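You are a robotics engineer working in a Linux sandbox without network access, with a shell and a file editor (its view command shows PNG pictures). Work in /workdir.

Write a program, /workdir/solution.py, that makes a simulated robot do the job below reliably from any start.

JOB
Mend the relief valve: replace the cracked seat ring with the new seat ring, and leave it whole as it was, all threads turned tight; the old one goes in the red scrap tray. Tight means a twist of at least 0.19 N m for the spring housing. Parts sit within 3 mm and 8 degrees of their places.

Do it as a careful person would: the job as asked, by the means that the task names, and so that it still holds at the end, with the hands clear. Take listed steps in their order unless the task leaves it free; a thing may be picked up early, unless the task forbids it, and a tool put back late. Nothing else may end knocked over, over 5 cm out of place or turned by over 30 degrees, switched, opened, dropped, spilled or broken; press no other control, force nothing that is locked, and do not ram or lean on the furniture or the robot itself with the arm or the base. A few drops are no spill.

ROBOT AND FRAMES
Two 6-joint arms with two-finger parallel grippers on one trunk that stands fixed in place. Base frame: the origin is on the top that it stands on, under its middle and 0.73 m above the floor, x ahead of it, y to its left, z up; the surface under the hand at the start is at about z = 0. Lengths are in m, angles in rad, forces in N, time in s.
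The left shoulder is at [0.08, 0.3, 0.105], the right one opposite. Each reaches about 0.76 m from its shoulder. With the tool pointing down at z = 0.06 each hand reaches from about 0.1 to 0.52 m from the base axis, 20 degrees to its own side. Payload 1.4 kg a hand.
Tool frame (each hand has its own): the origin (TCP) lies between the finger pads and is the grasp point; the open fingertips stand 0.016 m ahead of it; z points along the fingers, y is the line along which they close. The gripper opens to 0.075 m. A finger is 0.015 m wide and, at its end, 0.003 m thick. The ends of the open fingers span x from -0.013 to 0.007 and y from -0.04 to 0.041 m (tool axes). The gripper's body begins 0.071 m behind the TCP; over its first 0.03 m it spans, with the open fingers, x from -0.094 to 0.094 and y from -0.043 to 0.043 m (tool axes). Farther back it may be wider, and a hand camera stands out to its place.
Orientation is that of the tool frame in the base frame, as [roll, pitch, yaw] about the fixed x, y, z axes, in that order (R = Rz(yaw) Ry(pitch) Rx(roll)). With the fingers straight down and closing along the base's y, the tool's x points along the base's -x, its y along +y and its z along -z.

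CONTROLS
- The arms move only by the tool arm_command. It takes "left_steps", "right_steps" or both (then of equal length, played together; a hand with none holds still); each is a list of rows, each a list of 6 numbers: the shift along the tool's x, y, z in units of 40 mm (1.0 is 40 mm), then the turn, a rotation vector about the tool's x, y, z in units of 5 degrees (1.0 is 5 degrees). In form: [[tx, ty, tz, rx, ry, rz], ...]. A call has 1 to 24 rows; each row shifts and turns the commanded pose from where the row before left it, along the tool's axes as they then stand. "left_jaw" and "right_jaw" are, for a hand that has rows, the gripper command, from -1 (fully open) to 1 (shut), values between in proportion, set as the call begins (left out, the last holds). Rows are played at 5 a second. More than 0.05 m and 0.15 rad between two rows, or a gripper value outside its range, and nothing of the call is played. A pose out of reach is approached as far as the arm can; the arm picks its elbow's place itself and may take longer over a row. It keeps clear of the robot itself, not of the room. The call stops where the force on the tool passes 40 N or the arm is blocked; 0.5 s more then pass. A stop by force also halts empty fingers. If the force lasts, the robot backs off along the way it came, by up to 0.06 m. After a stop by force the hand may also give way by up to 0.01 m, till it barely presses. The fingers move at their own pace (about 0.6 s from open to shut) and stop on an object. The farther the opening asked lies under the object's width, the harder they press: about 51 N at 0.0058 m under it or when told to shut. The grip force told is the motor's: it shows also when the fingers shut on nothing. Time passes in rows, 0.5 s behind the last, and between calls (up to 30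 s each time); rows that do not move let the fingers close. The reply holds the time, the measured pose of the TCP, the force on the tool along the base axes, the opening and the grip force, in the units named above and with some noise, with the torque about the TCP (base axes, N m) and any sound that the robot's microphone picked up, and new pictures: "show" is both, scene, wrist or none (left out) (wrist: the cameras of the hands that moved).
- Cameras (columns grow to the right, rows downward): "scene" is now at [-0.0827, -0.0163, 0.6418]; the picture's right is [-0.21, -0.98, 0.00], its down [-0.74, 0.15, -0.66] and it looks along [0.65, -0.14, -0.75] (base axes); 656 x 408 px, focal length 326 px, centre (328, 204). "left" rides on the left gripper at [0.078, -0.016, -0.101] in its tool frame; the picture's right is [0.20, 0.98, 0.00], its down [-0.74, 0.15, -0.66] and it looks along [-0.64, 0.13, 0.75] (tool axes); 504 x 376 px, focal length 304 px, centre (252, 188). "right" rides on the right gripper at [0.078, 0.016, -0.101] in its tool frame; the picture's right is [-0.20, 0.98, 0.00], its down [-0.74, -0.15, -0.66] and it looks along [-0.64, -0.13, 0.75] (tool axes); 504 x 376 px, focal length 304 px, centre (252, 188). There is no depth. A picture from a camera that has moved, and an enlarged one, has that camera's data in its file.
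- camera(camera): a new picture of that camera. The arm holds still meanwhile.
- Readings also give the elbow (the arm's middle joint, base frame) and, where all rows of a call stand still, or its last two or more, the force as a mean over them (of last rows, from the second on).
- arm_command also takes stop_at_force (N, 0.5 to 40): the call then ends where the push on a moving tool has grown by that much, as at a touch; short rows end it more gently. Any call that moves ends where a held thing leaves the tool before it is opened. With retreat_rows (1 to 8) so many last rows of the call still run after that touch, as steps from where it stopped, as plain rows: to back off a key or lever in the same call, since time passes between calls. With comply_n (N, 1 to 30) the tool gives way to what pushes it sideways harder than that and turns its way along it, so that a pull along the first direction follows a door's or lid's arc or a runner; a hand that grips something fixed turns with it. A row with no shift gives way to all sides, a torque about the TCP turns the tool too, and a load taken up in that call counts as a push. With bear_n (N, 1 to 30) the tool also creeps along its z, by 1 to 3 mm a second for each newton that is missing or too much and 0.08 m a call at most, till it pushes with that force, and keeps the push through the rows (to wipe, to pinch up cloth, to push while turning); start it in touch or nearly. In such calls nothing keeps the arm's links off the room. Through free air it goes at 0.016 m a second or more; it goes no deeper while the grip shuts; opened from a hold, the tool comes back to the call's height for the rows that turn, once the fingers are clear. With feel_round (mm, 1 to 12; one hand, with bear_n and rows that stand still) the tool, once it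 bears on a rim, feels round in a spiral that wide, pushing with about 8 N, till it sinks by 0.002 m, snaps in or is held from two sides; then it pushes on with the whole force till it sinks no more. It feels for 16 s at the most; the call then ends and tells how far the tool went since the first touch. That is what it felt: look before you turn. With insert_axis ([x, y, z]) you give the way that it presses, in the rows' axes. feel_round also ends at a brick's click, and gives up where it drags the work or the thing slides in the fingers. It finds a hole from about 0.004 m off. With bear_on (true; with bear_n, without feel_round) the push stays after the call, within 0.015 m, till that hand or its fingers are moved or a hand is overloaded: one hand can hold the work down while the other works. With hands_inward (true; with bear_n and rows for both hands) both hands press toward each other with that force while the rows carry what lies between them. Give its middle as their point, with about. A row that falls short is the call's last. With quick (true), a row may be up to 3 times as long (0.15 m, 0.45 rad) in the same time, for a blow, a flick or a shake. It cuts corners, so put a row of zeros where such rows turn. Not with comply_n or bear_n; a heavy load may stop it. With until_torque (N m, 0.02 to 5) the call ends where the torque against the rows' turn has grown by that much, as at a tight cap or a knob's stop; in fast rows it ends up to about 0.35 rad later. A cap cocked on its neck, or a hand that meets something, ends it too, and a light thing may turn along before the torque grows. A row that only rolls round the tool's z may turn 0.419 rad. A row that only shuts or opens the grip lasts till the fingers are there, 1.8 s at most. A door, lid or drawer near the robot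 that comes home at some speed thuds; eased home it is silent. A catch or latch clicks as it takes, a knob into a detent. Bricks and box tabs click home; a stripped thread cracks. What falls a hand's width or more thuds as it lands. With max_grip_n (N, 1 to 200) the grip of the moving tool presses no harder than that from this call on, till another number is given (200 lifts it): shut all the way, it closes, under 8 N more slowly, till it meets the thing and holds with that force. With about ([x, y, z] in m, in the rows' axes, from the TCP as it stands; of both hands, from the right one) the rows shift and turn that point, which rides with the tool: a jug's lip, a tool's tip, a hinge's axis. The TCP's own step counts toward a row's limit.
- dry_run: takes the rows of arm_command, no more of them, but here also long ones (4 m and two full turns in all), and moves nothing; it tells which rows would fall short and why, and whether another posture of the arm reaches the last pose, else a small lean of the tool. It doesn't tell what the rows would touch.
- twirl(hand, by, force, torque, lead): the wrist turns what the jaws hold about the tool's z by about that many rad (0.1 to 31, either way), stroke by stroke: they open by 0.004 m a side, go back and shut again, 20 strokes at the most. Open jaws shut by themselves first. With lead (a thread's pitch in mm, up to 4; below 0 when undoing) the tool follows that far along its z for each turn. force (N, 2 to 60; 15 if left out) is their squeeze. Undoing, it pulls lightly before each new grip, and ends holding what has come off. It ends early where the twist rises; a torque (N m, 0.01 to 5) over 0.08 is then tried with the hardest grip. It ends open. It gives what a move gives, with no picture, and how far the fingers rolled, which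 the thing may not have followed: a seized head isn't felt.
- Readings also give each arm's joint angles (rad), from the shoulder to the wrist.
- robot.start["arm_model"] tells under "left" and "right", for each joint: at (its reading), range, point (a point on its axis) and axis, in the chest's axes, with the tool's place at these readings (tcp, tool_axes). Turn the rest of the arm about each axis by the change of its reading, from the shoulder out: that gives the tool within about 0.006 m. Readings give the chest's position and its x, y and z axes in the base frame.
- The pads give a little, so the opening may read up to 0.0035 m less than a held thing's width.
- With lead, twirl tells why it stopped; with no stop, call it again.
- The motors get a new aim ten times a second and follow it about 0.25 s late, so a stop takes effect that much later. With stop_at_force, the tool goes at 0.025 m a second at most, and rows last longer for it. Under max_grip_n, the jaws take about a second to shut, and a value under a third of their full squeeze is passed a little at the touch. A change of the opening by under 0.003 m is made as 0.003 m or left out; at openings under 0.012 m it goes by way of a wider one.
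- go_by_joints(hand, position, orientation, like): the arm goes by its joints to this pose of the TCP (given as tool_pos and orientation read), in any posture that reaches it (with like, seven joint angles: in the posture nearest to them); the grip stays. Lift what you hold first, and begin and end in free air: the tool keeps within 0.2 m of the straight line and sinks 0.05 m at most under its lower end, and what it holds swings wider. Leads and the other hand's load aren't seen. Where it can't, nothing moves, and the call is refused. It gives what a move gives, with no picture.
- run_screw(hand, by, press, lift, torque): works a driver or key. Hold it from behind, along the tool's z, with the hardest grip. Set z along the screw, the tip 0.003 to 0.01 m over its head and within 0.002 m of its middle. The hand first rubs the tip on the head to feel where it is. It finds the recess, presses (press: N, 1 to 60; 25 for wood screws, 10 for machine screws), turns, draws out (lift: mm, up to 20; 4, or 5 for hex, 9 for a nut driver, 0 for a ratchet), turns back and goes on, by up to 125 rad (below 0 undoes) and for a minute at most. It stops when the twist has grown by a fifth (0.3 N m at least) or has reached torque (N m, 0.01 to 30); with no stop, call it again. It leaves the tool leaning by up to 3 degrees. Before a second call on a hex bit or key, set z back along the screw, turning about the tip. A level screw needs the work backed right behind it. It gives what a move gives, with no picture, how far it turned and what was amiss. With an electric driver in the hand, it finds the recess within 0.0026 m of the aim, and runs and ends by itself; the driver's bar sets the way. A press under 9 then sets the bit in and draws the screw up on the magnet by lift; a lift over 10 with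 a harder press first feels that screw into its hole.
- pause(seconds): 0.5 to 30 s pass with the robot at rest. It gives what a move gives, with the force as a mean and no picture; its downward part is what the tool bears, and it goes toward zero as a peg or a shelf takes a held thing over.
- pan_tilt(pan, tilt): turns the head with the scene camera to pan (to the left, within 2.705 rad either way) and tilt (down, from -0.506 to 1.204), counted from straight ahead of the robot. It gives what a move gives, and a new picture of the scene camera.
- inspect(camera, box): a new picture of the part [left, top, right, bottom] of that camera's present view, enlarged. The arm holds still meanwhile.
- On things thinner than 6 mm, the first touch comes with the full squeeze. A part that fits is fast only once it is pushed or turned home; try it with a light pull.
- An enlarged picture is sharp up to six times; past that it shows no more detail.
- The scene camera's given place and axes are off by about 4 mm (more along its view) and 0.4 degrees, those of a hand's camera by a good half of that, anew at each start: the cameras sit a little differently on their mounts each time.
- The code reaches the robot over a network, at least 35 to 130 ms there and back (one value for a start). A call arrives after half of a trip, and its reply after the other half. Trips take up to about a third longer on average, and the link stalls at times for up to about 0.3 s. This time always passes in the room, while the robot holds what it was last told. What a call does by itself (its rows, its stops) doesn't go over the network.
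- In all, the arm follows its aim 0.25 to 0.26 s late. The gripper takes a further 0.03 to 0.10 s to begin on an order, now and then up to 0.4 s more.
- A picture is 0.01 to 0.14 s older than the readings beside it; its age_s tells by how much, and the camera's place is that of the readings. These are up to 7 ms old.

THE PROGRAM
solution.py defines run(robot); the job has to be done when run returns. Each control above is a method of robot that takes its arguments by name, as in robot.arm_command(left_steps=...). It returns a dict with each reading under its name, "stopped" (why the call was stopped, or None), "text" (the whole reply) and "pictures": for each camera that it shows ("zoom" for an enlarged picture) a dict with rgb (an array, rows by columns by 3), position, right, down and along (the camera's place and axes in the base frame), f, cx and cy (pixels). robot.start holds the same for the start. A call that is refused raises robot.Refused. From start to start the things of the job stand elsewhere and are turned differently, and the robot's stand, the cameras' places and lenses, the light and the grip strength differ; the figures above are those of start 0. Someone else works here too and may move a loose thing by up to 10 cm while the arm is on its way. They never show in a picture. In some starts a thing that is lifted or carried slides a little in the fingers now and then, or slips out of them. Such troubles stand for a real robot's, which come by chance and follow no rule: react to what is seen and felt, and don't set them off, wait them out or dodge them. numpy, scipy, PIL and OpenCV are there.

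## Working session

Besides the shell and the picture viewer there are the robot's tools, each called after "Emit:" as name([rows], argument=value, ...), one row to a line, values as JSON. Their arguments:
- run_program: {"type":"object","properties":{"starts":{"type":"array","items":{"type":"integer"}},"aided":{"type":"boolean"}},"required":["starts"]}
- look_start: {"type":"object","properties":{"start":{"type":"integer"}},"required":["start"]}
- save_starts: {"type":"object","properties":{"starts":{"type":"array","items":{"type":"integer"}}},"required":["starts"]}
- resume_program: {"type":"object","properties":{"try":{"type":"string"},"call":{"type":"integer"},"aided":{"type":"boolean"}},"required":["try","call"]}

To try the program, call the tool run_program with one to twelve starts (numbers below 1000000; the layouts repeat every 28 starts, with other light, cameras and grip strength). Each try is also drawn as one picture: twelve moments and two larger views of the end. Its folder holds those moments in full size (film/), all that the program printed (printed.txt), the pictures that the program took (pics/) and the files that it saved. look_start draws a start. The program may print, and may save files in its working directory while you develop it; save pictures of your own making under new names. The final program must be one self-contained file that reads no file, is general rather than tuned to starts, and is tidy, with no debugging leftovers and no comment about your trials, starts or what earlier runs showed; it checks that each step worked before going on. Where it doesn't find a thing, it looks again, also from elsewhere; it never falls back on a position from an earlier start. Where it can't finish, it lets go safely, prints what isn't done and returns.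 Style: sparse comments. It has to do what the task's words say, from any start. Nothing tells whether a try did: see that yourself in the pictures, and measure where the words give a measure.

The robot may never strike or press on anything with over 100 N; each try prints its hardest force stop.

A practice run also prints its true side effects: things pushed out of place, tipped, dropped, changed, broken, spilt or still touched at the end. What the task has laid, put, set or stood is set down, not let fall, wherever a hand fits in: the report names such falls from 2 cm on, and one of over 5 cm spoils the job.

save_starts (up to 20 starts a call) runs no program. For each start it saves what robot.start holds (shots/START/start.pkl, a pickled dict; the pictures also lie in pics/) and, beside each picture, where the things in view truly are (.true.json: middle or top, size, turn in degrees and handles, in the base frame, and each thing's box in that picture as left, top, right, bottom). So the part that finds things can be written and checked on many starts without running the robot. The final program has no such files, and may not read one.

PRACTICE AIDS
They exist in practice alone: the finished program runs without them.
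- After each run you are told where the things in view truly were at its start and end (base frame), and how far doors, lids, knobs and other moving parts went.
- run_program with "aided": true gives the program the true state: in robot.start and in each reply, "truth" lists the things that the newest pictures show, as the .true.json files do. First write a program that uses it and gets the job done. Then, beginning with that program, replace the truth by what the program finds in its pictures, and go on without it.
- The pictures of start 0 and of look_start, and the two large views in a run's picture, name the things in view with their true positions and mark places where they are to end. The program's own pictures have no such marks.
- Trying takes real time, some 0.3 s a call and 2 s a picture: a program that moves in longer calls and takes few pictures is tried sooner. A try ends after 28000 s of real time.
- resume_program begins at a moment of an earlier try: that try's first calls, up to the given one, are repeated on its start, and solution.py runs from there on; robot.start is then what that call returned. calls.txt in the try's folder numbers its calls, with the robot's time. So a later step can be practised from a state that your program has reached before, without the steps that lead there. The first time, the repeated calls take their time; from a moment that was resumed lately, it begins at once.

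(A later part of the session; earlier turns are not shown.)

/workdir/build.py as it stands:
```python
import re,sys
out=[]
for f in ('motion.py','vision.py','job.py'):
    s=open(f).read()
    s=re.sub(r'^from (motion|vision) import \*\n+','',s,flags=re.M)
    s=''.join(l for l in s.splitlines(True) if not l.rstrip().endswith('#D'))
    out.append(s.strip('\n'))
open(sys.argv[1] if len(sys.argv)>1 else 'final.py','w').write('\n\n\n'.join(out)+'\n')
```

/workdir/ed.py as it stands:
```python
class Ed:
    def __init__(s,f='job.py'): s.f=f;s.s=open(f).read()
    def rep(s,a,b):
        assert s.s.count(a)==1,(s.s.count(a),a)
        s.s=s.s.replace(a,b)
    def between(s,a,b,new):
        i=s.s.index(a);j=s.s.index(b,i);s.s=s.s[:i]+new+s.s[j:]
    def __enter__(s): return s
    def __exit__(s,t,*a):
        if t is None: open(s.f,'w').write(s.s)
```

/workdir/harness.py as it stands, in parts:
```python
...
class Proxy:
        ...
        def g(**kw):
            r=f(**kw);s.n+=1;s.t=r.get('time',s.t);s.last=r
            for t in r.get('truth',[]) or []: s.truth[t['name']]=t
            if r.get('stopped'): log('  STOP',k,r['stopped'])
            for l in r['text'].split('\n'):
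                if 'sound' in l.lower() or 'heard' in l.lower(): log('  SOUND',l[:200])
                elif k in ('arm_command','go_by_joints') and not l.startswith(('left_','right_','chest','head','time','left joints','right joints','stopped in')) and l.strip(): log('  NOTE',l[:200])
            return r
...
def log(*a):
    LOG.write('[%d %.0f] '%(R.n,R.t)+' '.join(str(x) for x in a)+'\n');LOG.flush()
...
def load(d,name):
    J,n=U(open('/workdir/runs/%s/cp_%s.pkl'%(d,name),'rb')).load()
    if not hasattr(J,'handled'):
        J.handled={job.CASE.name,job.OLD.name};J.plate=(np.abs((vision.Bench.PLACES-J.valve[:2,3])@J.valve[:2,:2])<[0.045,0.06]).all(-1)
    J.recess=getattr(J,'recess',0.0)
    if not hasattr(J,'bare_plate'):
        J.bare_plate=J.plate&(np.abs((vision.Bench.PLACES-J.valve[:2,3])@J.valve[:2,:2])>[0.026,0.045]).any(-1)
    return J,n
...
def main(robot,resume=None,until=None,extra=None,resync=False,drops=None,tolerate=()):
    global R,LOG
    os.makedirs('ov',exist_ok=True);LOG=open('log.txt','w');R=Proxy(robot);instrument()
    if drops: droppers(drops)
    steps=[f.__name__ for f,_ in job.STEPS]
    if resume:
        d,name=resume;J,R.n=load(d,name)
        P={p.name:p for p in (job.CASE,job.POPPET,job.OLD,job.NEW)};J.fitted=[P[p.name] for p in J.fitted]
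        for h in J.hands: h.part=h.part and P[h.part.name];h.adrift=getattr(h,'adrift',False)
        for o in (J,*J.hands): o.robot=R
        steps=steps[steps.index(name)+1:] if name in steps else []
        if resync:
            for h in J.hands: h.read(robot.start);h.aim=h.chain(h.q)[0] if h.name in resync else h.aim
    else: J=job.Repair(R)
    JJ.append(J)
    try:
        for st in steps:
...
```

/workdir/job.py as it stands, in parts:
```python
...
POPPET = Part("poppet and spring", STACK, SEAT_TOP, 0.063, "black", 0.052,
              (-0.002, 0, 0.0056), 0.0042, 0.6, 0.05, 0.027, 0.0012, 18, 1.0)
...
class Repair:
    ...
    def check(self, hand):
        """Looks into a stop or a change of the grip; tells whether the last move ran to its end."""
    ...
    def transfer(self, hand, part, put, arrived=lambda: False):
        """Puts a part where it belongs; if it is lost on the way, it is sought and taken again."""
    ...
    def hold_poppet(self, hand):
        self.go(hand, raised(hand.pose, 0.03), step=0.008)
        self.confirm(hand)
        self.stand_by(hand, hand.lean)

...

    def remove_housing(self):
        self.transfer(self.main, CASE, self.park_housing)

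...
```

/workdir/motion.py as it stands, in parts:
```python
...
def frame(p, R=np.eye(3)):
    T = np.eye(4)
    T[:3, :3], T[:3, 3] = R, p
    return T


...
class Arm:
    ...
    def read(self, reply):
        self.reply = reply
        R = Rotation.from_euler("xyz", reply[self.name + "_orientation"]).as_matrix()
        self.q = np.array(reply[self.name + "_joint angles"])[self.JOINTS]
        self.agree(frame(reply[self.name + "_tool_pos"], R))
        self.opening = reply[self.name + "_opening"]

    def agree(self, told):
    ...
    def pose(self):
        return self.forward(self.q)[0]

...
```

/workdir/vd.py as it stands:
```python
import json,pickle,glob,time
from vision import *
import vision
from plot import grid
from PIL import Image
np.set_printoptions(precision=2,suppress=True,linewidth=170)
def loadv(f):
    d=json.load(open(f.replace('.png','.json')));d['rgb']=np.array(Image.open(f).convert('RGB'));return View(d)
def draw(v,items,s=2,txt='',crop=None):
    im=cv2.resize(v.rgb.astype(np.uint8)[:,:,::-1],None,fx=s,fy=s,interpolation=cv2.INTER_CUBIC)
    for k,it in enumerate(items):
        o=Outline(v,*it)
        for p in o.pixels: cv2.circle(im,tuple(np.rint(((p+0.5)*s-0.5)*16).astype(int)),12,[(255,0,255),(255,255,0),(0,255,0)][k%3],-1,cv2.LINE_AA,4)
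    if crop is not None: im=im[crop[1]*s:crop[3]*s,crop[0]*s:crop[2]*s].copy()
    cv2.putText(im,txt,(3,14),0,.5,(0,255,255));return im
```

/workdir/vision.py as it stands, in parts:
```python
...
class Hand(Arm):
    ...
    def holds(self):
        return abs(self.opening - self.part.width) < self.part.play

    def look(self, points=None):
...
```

```bash
cd /workdir && python - <<'E'
from ed import Ed
with Ed('motion.py') as e:
    e.rep('''        self.opening = reply[self.name + "_opening"]
''','''        self.opening, self.squeeze = reply[self.name + "_opening"], reply[self.name + "_grip_force"]
''')
with Ed('vision.py') as e:
    e.rep('''        return abs(self.opening - self.part.width) < self.part.play
''','''        return abs(self.opening - self.part.width) < self.part.play and self.squeeze > 5
''')
with Ed('harness.py') as e:
    e.rep('''h.adrift=getattr(h,'adrift',False)''','''h.adrift=getattr(h,'adrift',False);h.squeeze=h.reply[h.name+'_grip_force']''')
E
tail -3 runs/088_start4060/log.txt | cut -c1-150; sed -n 118,120p runs/088_start4060/calls.txt
cat > solution.py <<'E'
import sys,re,pickle
sys.path.insert(0,'/workdir')
import harness,job,motion,vision,numpy as np
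from motion import *
def extra(J,R,log):
    h=J.helper
    F,_=harness.load('088_start4060','failed');g=F.helper
    h.offsets,h.shift,h.doubt=g.offsets,g.shift,g.doubt
    h.part=job.POPPET;h.load=1.0;J.fitted.remove(job.POPPET);J.handled.add(job.POPPET.name)
    h.held=frame(np.array([0.76,0.67,10.18])*1e-3,h.pose[:3,:3].T)
    log('op',h.opening,h.squeeze,h.holds())
    first=[1]
    def put(hand):
        if first: first.pop();J.check(hand)
        J.hold_poppet(hand)
    J.transfer(h,job.POPPET,put)
def run(robot):
    harness.main(robot,resume=('088_start4060','remove_housing'),until='',extra=extra,resync=('left',))
E
```

```text
[166 302] left offsets [ -9.07  -4.52   6.88 -29.02 -38.18 -49.22] shift [-10.1    1.25  -0.06]
[166 302] right offsets [13.71 -3.01 -1.25 -1.01 44.63 -0.19] shift [-5.47  5.14  0.17]
[166 302] end
118 239.7 s inspect
119 240.6 s arm_command
120 244.1 s arm_command
```

Emit:
resume_program(try="088_start4060", call=119)

```text
start 4060: the program ran to its end; ended at 287 s after 45 calls; force stops 0; side effects: none; picture: runs/089_start4060/film.png
truly, at the start (base frame, m): spring housing middle [0.33, -0.02, 0.097], turned -90.0 degrees; scrap top [0.259, -0.209, 0.004], turned -99.0 degrees; small parts board middle [0.34, 0.2, 0.015], turned -90.0 degrees; red scrap tray middle [0.259, -0.209, 0.018], turned -99.0 degrees; hex key set middle [0.54, 0.4, 0.014], turned -80.0 degrees; spring clamp middle [0.369, 0.5, 0.012], turned -20.0 degrees; ear defenders middle [0.42, -0.51, 0.041], turned -78.0 degrees; relief valve leaflet middle [0.572, -0.092, 0.133], turned -87.0 degrees
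truly, at the end (base frame, m): new seat ring middle [0.396, -0.013, 0.006], turned -110.0 degrees; valve poppet middle [0.33, -0.02, 0.101], turned -101.0 degrees; spring plate middle [0.329, -0.02, 0.086], turned -102.0 degrees; valve spring middle [0.329, -0.02, 0.105], turned -102.0 degrees; spring button middle [0.357, -0.056, 0.021], turned 161.0 degrees; spring housing middle [0.192, 0.009, 0.047], turned -55.0 degrees; cracked seat ring middle [0.33, -0.02, 0.068], turned -91.0 degrees; scrap top [0.259, -0.209, 0.004], turned -99.0 degrees; small parts board middle [0.34, 0.2, 0.015], turned -90.0 degrees; ear defenders middle [0.42, -0.51, 0.041], turned -78.0 degrees; red scrap tray middle [0.259, -0.209, 0.018], turned -99.0 degrees; spring clamp middle [0.369, 0.5, 0.012], turned -20.0 degrees; hex key set middle [0.54, 0.4, 0.014], turned -80.0 degrees; relief valve leaflet middle [0.572, -0.092, 0.133], turned -87.0 degrees
motion.Trouble: the poppet and spring cannot be found
```

```bash
cd /workdir && d=$(ls -d runs/*_start4060 | tail -1); echo $d; cut -c1-140 $d/log.txt | head -32
```

```text
runs/089_start4060
[100 0] op 0.0282 0.8 False
[102 242]   fit001 see_held sup 0.24 [  0.9  -1.9   0.1 -24.3 -13.9   0.2]
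[102 242]   fit002 see_held sup 0.41 [   1.5   -1.5   -5.8 -246.8 -126.1    0.5]
[102 242] held [ 0.76  0.67 10.18] axis [-0.56 -0.01 -0.83] op 24.8
[102 242] the poppet and spring slipped out of the fingers
[105 246]   SOUND heard: thud
[108 251] choose [ 0.33 -0.02  0.07] swing -0.20 lean 0.60 merit 3.0
[111 256]   fit003 see_seated.s sup 0.97 [ 0.4  0.1 -0.2  0.7  0.2  0.4]
[111 256]   fit004 see_seated sup 0.72 [  0.1  -0.7  -0.4 -11.7 -18.    0.7]
[111 256] seated [  0.1   -0.68  -0.38 -11.74 -18.03   0.66] False
[114 259]   fit005 find sup 0.77 [0.5 1.2 0.1 0.  0.  0. ]
[117 262]   fit006 find sup 0.30 [ 0.8 -2.4 -0.1  0.   0.   0. ]
[118 262]   fit007 find sup 0.51 [-1.9 -0.3 -0.3  0.   0.   0. ]
[119 262]   fit008 find sup 0.47 [-3.3  3.  -0.2  0.   0.   0. ]
[124 268]   fit009 find sup 0.30 [7.7 5.5 1.1 0.  0.  0. ]
[125 268]   fit010 find sup 0.43 [2.7 2.4 0.4 0.  0.  0. ]
[126 268]   fit011 find sup 0.41 [13.8  5.2  1.6  0.   0.   0. ]
[127 268]   fit012 find sup 0.39 [-3.8  0.2 -0.3  0.   0.   0. ]
[133 277]   fit013 find sup 0.75 [0.5 0.9 0.1 0.  0.  0. ]
[136 279]   fit014 find sup 0.70 [-1.2 -0.4 -0.   0.   0.   0. ]
[137 279]   fit015 find sup 0.14 [ 2.2 -3.8 -0.2  0.   0.   0. ]
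[137 279] Traceback (most recent call last):
  File "/workdir/harness.py", line 117, in main
    if extra: extra(J,R,log)
              ~~~~~^^^^^^^^^
  File "solution.py", line 16, in extra
    J.transfer(h,job.POPPET,put)
    ~~~~~~~~~~^^^^^^^^^^^^^^^^^^
  File "/workdir/job.py", line 558, in transfer
    self.fetch(hand, part)
    ~~~~~~~~~~^^^^^^^^^^^^
  File "/workdir/job.py", line 528, in fetch
```

```bash
cd /workdir && python - <<'E'
import pickle,numpy as np,cv2,glob
np.set_printoptions(precision=1,suppress=True,linewidth=200)
import harness
J,_=harness.load('088_start4060','remove_housing');v=J.valve[:3,3]
M=pickle.load(open('runs/089_start4060/mot.pkl','rb'))
for m in M[:8]:
    T=m['pose'];print(m['n'],m['h'][0],(T[:3,3]-v)*1e3,'z',(T[:3,2]*100),'op %.1f'%(m['op']*1e3),m['grip'],m['F'])
f=sorted(glob.glob('runs/089_start4060/pics/*.png'));print([x.split('/')[-1] for x in f][:6])
ims=[cv2.resize(cv2.imread('runs/089_start4060/ov/%03d.jpg'%k),(560,420)) for k in (1,4)]
cv2.imwrite('tmp/m.png',np.hstack(ims))
E
ls runs/089_start4060/film; grep -l "slipped" runs/0[4-8]*/log.txt | while read f; do grep -H -m1 "poppet and spring slipped" $f; done | cut -c1-90
```

```text
101 l [ -4.     2.56 141.23] z [ 25.98 -50.1  -82.55] op 24.8 14.7 [1.0, -0.2, -2.1]
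103 l [  0.04   1.13 150.78] z [ 28.61 -52.82 -79.94] op 24.8 14.7 [1.7, -3.1, 2.0]
104 l [  0.32   0.22 155.07] z [ 29.1  -53.34 -79.42] op 24.8 15.1 [-3.3, 2.7, -4.6]
105 l [  0.65  -0.38 156.8 ] z [ 29.29 -53.67 -79.13] op 49.6 0.0 [0.4, -0.9, -2.3]
106 l [  0.96  -1.72 191.22] z [ 30.2  -54.75 -78.04] op 49.6 0.2 [-3.3, 3.4, -4.0]
107 l [ 33.97 340.8  173.35] z [ 45.65   1.19 -88.97] op 49.6 0.0 [6.0, -0.4, 3.9]
109 l [-16.95  28.37 177.65] z [ 28.23 -51.11 -81.18] op 49.6 0.0 [-3.2, 3.5, -3.3]
110 l [-14.22  27.23 135.53] z [ 28.39 -51.47 -80.9 ] op 49.6 0.0 [-0.5, -0.6, 3.5]
['151_zoom.png', '158_scene.png', '161_zoom.png', '163_scene.png', '164_zoom.png', '166_right.png']
00_0s.png
01_25s.png
02_42s.png
03_70s.png
04_90s.png
05_118s.png
06_146s.png
07_188s.png
08_222s.png
09_259s.png
10_277s.png
11_287s.png
runs/040_start9/log.txt:[115 228] the poppet and spring slipped out of the fingers
runs/047_start29/log.txt:[127 232] the poppet and spring slipped out of the fingers
runs/047_start33/log.txt:[116 233] the poppet and spring slipped out of the fingers
runs/047_start34/log.txt:[124 227] the poppet and spring slipped out of the fingers
runs/047_start36/log.txt:[103 210] the poppet and spring slipped out of the fingers
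runs/047_start41/log.txt:[109 220] the poppet and spring slipped out of the fingers
runs/047_start56/log.txt:[113 218] the poppet and spring slipped out of the fingers
runs/047_start58/log.txt:[113 225] the poppet and spring slipped out of the fingers
runs/076_start3523/log.txt:[114 248] the poppet and spring slipped out of the fingers
runs/077_start3523/log.txt:[114 248] the poppet and spring slipped out of the fingers
runs/086_start4043/log.txt:[112 240] the poppet and spring slipped out of the fingers
runs/088_start4060/log.txt:[122 246] the poppet and spring slipped out of the fingers
runs/089_start4060/log.txt:[102 242] the poppet and spring slipped out of the fingers
```

View /workdir/tmp/m.png

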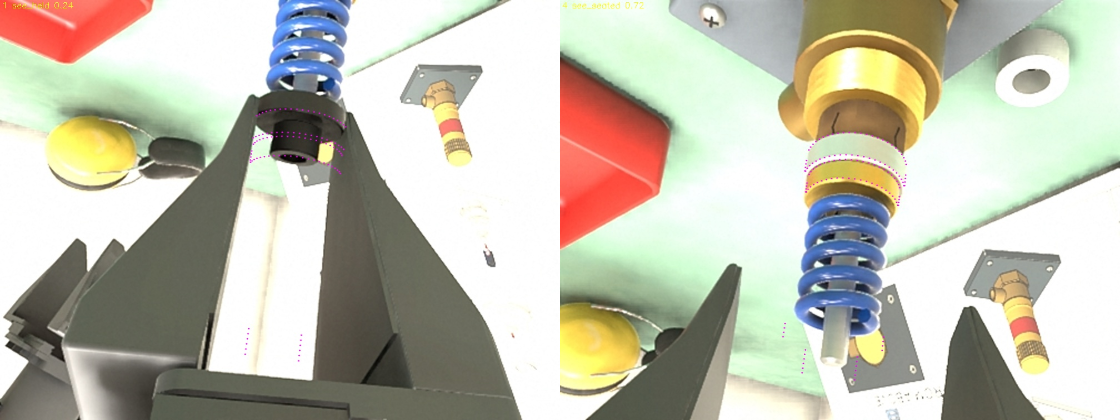

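```bash
cd /workdir && cat solution.py | head -60 && ls && wc -l motion.py vision.py job.py old/solution_085.py
```

```text
import sys,re,pickle
sys.path.insert(0,'/workdir')
import harness,job,motion,vision,numpy as np
from motion import *
def extra(J,R,log):
    h=J.helper
    F,_=harness.load('088_start4060','failed');g=F.helper
    h.offsets,h.shift,h.doubt=g.offsets,g.shift,g.doubt
    h.part=job.POPPET;h.load=1.0;J.fitted.remove(job.POPPET);J.handled.add(job.POPPET.name)
    h.held=frame(np.array([0.76,0.67,10.18])*1e-3,h.pose[:3,:3].T)
    log('op',h.opening,h.squeeze,h.holds())
    first=[1]
    def put(hand):
        if first: first.pop();J.check(hand)
        J.hold_poppet(hand)
    J.transfer(h,job.POPPET,put)
def run(robot):
    harness.main(robot,resume=('088_start4060','remove_housing'),until='',extra=extra,resync=('left',))
__pycache__
ba.py
brief.sh
build.py
crop.py
dev.py
downs.py
ed.py
ends.py
ev.sh
final.py
fitset.py
gap2.py
gapstat.py
harness.py
hset.pkl
inner.py
job.py
kin.py
mk_held.py
mk_held2.py
mkset.py
mont.py
mot.py
motion.py
old
ov.py
pics
plot.py
qstat.py
resid.py
runs
rz.py
shots
side.py
slips.py
solution.py
solution_harness.py
start0
sumup.sh
t_b.py
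t_bias.py
t_bias2.py
t_bias3.py
t_col.py
t_h.py
t_held.py
t_held2.py
t_hid.py
t_l.py
t_lab.py
t_lab2.py
t_lab3.py
t_ly.py
t_ly2.py
t_mat.py
t_mat2.py
t_pale.py
t_pale2.py
t_plan.py
t_plan2.py
t_plan3.py
t_probe.py
t_rc.py
t_reach.py
t_right.py
t_right2.py
t_right3.py
t_right4.py
t_right5.py
t_sc.py
t_sc2.py
t_watch.py
t_watch2.py
tight.py
tmp
vd.py
vision.py
vt.py
   243 motion.py
   409 vision.py
   923 job.py
  1561 old/solution_085.py
  3136 total
```

```bash
cd /workdir && cp solution.py tmp/stub_089.py && python build.py tmp/new.py && diff tmp/new.py old/solution_085.py; cp old/solution_085.py solution.py; cat motion.py
```

```text
85c85
<         self.opening, self.squeeze = reply[self.name + "_opening"], reply[self.name + "_grip_force"]
---
>         self.opening = reply[self.name + "_opening"]
536c536
<         return abs(self.opening - self.part.width) < self.part.play and self.squeeze > 5
---
>         return abs(self.opening - self.part.width) < self.part.play
from collections import namedtuple
from contextlib import suppress
from itertools import islice, product

import cv2
import numpy as np
from numpy.linalg import inv, norm
from scipy.ndimage import distance_transform_edt, gaussian_filter
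from scipy.spatial import ConvexHull
from scipy.spatial.transform import Rotation

UP = np.array([0.0, 0.0, 1.0])


class Trouble(Exception):
    pass


def rot(v):
    return cv2.Rodrigues(np.asarray(v, float))[0]


def toward(bearing):
    return np.array([np.cos(bearing), np.sin(bearing)])


def frame(p, R=np.eye(3)):
    T = np.eye(4)
    T[:3, :3], T[:3, 3] = R, p
    return T


def apply(T, points):
    return np.asarray(points) @ T[:3, :3].T + T[:3, 3]


def twist(A, B):
    return np.r_[B[:3, 3] - A[:3, 3], Rotation.from_matrix(B[:3, :3] @ A[:3, :3].T).as_rotvec()]


def nudged(T, step):
    step = np.r_[step, np.zeros(6 - len(step))]
    return frame(T[:3, 3] + step[:3], rot(step[3:]) @ T[:3, :3])


def raised(T, by):
    return nudged(T, by * UP)


def turned(T, angle, about):
    about = np.r_[about[:2], 0]
    return frame(about, rot(angle * UP)) @ frame(-about) @ T


def tool(point, heading, lean, at=(0, 0, 0)):
    """Tool pose that leans toward the heading and has its own point `at` on the given point."""
    return frame(point, rot([0, 0, heading]) @ rot([0, -lean, 0]) @ np.diag([-1.0, 1.0, -1.0])) @ frame(-np.array(at))


class Arm:
    """Kinematics with a model of the readings' errors, and moves that allow for sag and friction."""
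    JOINTS = [0, 1, 3, 4, 5, 6]
    STIFFNESS = np.array([80.0, 80.0, 80.0, 10.0, 10.0, 10.0])
    ROW_UNITS, RESOLUTION = np.repeat([0.04, np.radians(5)], 3), np.repeat([1e-4, np.radians(0.01)], 3)
    DRAG, REACH_DRAG = np.array([4.3, 2.0, 9.5, 9.0, 7.3, 5.7]) * 1e-3, np.eye(6)[1] * 0.027

    def __init__(self, robot, name):
        self.robot, self.name = robot, name
        model, chest = robot.start["arm_model"][name], np.array(robot.start["chest position"])
        self.zero, self.limits, self.points, self.axes = (
            np.array(model[k])[self.JOINTS] for k in ("at", "range", "point", "axis"))
        self.points = self.points + chest
        self.axes /= norm(self.axes, axis=1)[:, None]
        self.home = frame(model["tcp"] + chest, Rotation.from_matrix(np.transpose(model["tool_axes"])).as_matrix())
        self.base = self.points[0, :2]
        self.offsets, self.shift, self.load = np.zeros(6), np.zeros(3), 0.0
        self.read(robot.start)
        self.aim, self.adrift = self.chain(self.q)[0], False

    def read(self, reply):
        self.reply = reply
        R = Rotation.from_euler("xyz", reply[self.name + "_orientation"]).as_matrix()
        self.q = np.array(reply[self.name + "_joint angles"])[self.JOINTS]
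        self.agree(frame(reply[self.name + "_tool_pos"], R))
        self.opening, self.squeeze = reply[self.name + "_opening"], reply[self.name + "_grip_force"]

    def agree(self, told):
        """Sharpens the joint angles with a reading of the tool's pose."""
        T, J = self.chain(self.q)
        weighted = J.T * np.repeat([100.0, 6.0], 3)
        self.q = self.q + np.linalg.solve(weighted @ J + np.eye(6), weighted @ twist(T, told))

    def chain(self, q):
        R, t, axes, points = np.eye(3), np.zeros(3), [], []
        for axis, point, angle in zip(self.axes, self.points, q - self.zero):
            axes.append(R @ axis)
            points.append(R @ point + t)
            R = R @ rot(axis * angle)
            t = points[-1] - R @ point
        T = frame(t, R) @ self.home
        return T, np.vstack([np.cross(axes, T[:3, 3] - points).T, np.transpose(axes)])

    def forward(self, q):
        T, J = self.chain(q + self.offsets)
        return frame(self.shift) @ T, J

    @property
    def pose(self):
        return self.forward(self.q)[0]

    def solve(self, T, q=None):
        """Joint angles for a pose, and their distance from the nearest joint limit."""
        if q is None:
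            q = self.zero + np.eye(6)[0] * self.axes[0, 2] * self.bearing(T[:3, 3])
        for _ in range(25):
            now, J = self.forward(q)
            miss = twist(now, T)
            if np.abs(miss).max() < 1e-5:
                return q, min((q - self.limits[:, 0]).min(), (self.limits[:, 1] - q).min())
            step = np.linalg.solve(J.T @ J + 1e-6 * np.eye(6), J.T @ miss)
            q = q + step * min(1.0, 0.5 / np.abs(step).max())
        return q, -1.0

    def bearing(self, p):
        return np.arctan2(p[1] - self.base[1], p[0] - self.base[0])

    def reachable(self, T):
        """The pose, leant outward as far as the arm needs to get there."""
        bearing = self.bearing(T[:3, 3])
        for lean in np.arange(8) * 0.08:
            leant = nudged(T, [0, 0, 0, lean * np.sin(bearing), -lean * np.cos(bearing), 0])
            if self.solve(leant)[1] > 0.04:
                break
        return leant

    def play(self, rows, jaw=None, **options):
        if jaw is not None:
            options[self.name + "_jaw"] = float(np.clip(1 - jaw / 0.0375, -1, 1))
        for first in range(0, len(rows), 24):
            self.read(self.robot.arm_command(**{self.name + "_steps": rows[first:first + 24]}, **options))
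            if self.reply["stopped"] or "out of reach" in self.reply["text"]:
                self.aim, self.adrift = self.chain(self.q)[0], True
                return False
        return True

    def set_aim(self):
        """Gives the motors a known aim again; a stop or a short row leaves it where the arm happened to be."""
        aim, self.adrift = self.chain(self.q + self.lead(self.q, 0))[0], False
        angles = Rotation.from_matrix(aim[:3, :3]).as_euler("xyz")
        with suppress(self.robot.Refused):
            self.read(self.robot.go_by_joints(hand=self.name, position=aim[:3, 3].tolist(), orientation=angles.tolist(),
                                              like=list(self.reply[self.name + "_joint angles"])))
            self.aim = aim

    def send(self, aims, **options):
        """Sets the motors' aim to one posture after another, in whole steps of the robot's resolution."""
        rows = []
        for T in (self.chain(aim)[0] for aim in aims):
            step = twist(self.aim, T)
            for left in range(int(max(norm(step[:3]) / 0.048, norm(step[3:]) / 0.148)) + 1, 0, -1):
                step = (twist(self.aim, T).reshape(2, 3) @ self.aim[:3, :3]).ravel() / left
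                step = np.rint(step / self.RESOLUTION) * self.RESOLUTION
                self.aim = self.aim @ frame(step[:3], rot(step[3:]))
                rows.append((step / self.ROW_UNITS).round(6).tolist())
        return self.play(rows, **options)

    def lead(self, q, way):
        """How far the motors' aim has to lie past a posture to move each joint its way, or (0) to rest."""
        lever = self.chain(q)[1][2]
        return self.load * lever / self.STIFFNESS + way * (self.DRAG + np.abs(lever[1]) * self.REACH_DRAG)

    def follow(self, path, **options):
        q, way, aims = self.q, np.zeros(6), []
        for posture in path:
            moving = np.abs(posture - q) > 7e-4
            way, q = np.where(moving, np.sign(posture - q), way), np.where(moving, posture, q)
            aims.append(q + self.lead(q, way))
        return self.send(aims, **options)

    def rest(self):
        self.follow([self.q])

    def route(self, goals, step, turn):
        """Postures through the goals; the way curves round the arm's base."""
        path, T = [self.q], self.pose
        for goal in goals:
            swing = self.bearing(goal[:3, 3]) - self.bearing(T[:3, 3])
            way, whole = twist(T, turned(goal, -swing, self.base)), twist(T, goal)
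            n = int(max(norm(whole[:3]) / step, norm(whole[3:]) / turn)) + 1
            for s in np.arange(1, n + 1) / n:
                q, margin = self.solve(turned(nudged(T, way * s), swing * s, self.base), path[-1])
                if margin < -0.15:
                    raise Trouble(f"the {self.name} arm cannot reach where it has to go")
                path.append(np.clip(q, self.limits[:, 0] + 0.015, self.limits[:, 1] - 0.015))
            T = goal
        return path[1:]

    def move(self, *goals, step=0.025, turn=0.1, **options):
        return self.follow(self.route(goals, step, turn), **options)

    def settle(self, goal, within=0.001):
        for _ in range(4):
            miss = twist(self.pose, goal)
            if norm(miss[:3]) < within and norm(miss[3:]) < 10 * within:
                break
            self.move(goal)

    def point_slopes(self, at):
        T, J = self.forward(self.q)
        return J[:3] + np.cross(J[3:].T, T[:3, :3] @ at).T

    def inch(self, at, target, within=0.0004):
        """Brings a point of the tool to a target with shoulder and wrist alone; friction holds the other joints."""
        joints, push, rest = [1, 3, 4], np.zeros(6), self.q
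        for _ in range(14):
            slopes, turn = self.point_slopes(at)[:, joints], np.zeros(6)
            miss = target - apply(self.pose, at)
            need = np.linalg.solve(slopes, miss)
            turn[joints] = need * (np.abs(need) * norm(slopes, axis=0) > within * np.array([3, 1, 1]))
            if norm(miss[:2]) < within and abs(miss[2]) < 3 * within or not turn.any():
                break
            before, way = self.q, np.sign(turn)
            rest = np.where(np.isin(range(6), joints), before, rest)
            if not self.send([rest + 0.8 * turn + self.lead(before, way) + push]):
                break
            push[joints] = np.clip(push + 0.4 * (0.8 * turn - (self.q - before)), -0.04, 0.04)[joints]

    def sink(self, at, depth):
        """Lowers a point of the tool with the shoulder alone."""
        step = -np.eye(6)[1] * depth / self.point_slopes(at)[2, 1]
        rows = int(abs(depth) / 0.004) + 1
        self.follow([self.q + step * (i + 1) / rows for i in range(rows)])

    def stir(self, at, depth):
        """Leads a point of the tool round a spiral with the wrist, while the shoulder presses it down."""
        slopes, shares = self.point_slopes(at), np.linspace(0, 1, 24)
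        spiral = 0.003 * np.minimum(0.3 + shares, 1) * toward(6 * np.pi * shares)
        path = np.tile(self.q - np.eye(6)[1] * min(depth, 0.009) / slopes[2, 1], (len(shares), 1))
        path[:, 3:5] += np.linalg.solve(slopes[:2, 3:5], spiral).T
        self.follow(path)

    def jaws(self, opening, force=200):
        self.play([[0.0] * 6] * (6 if opening == 0 else 2), jaw=opening, max_grip_n=force)
```

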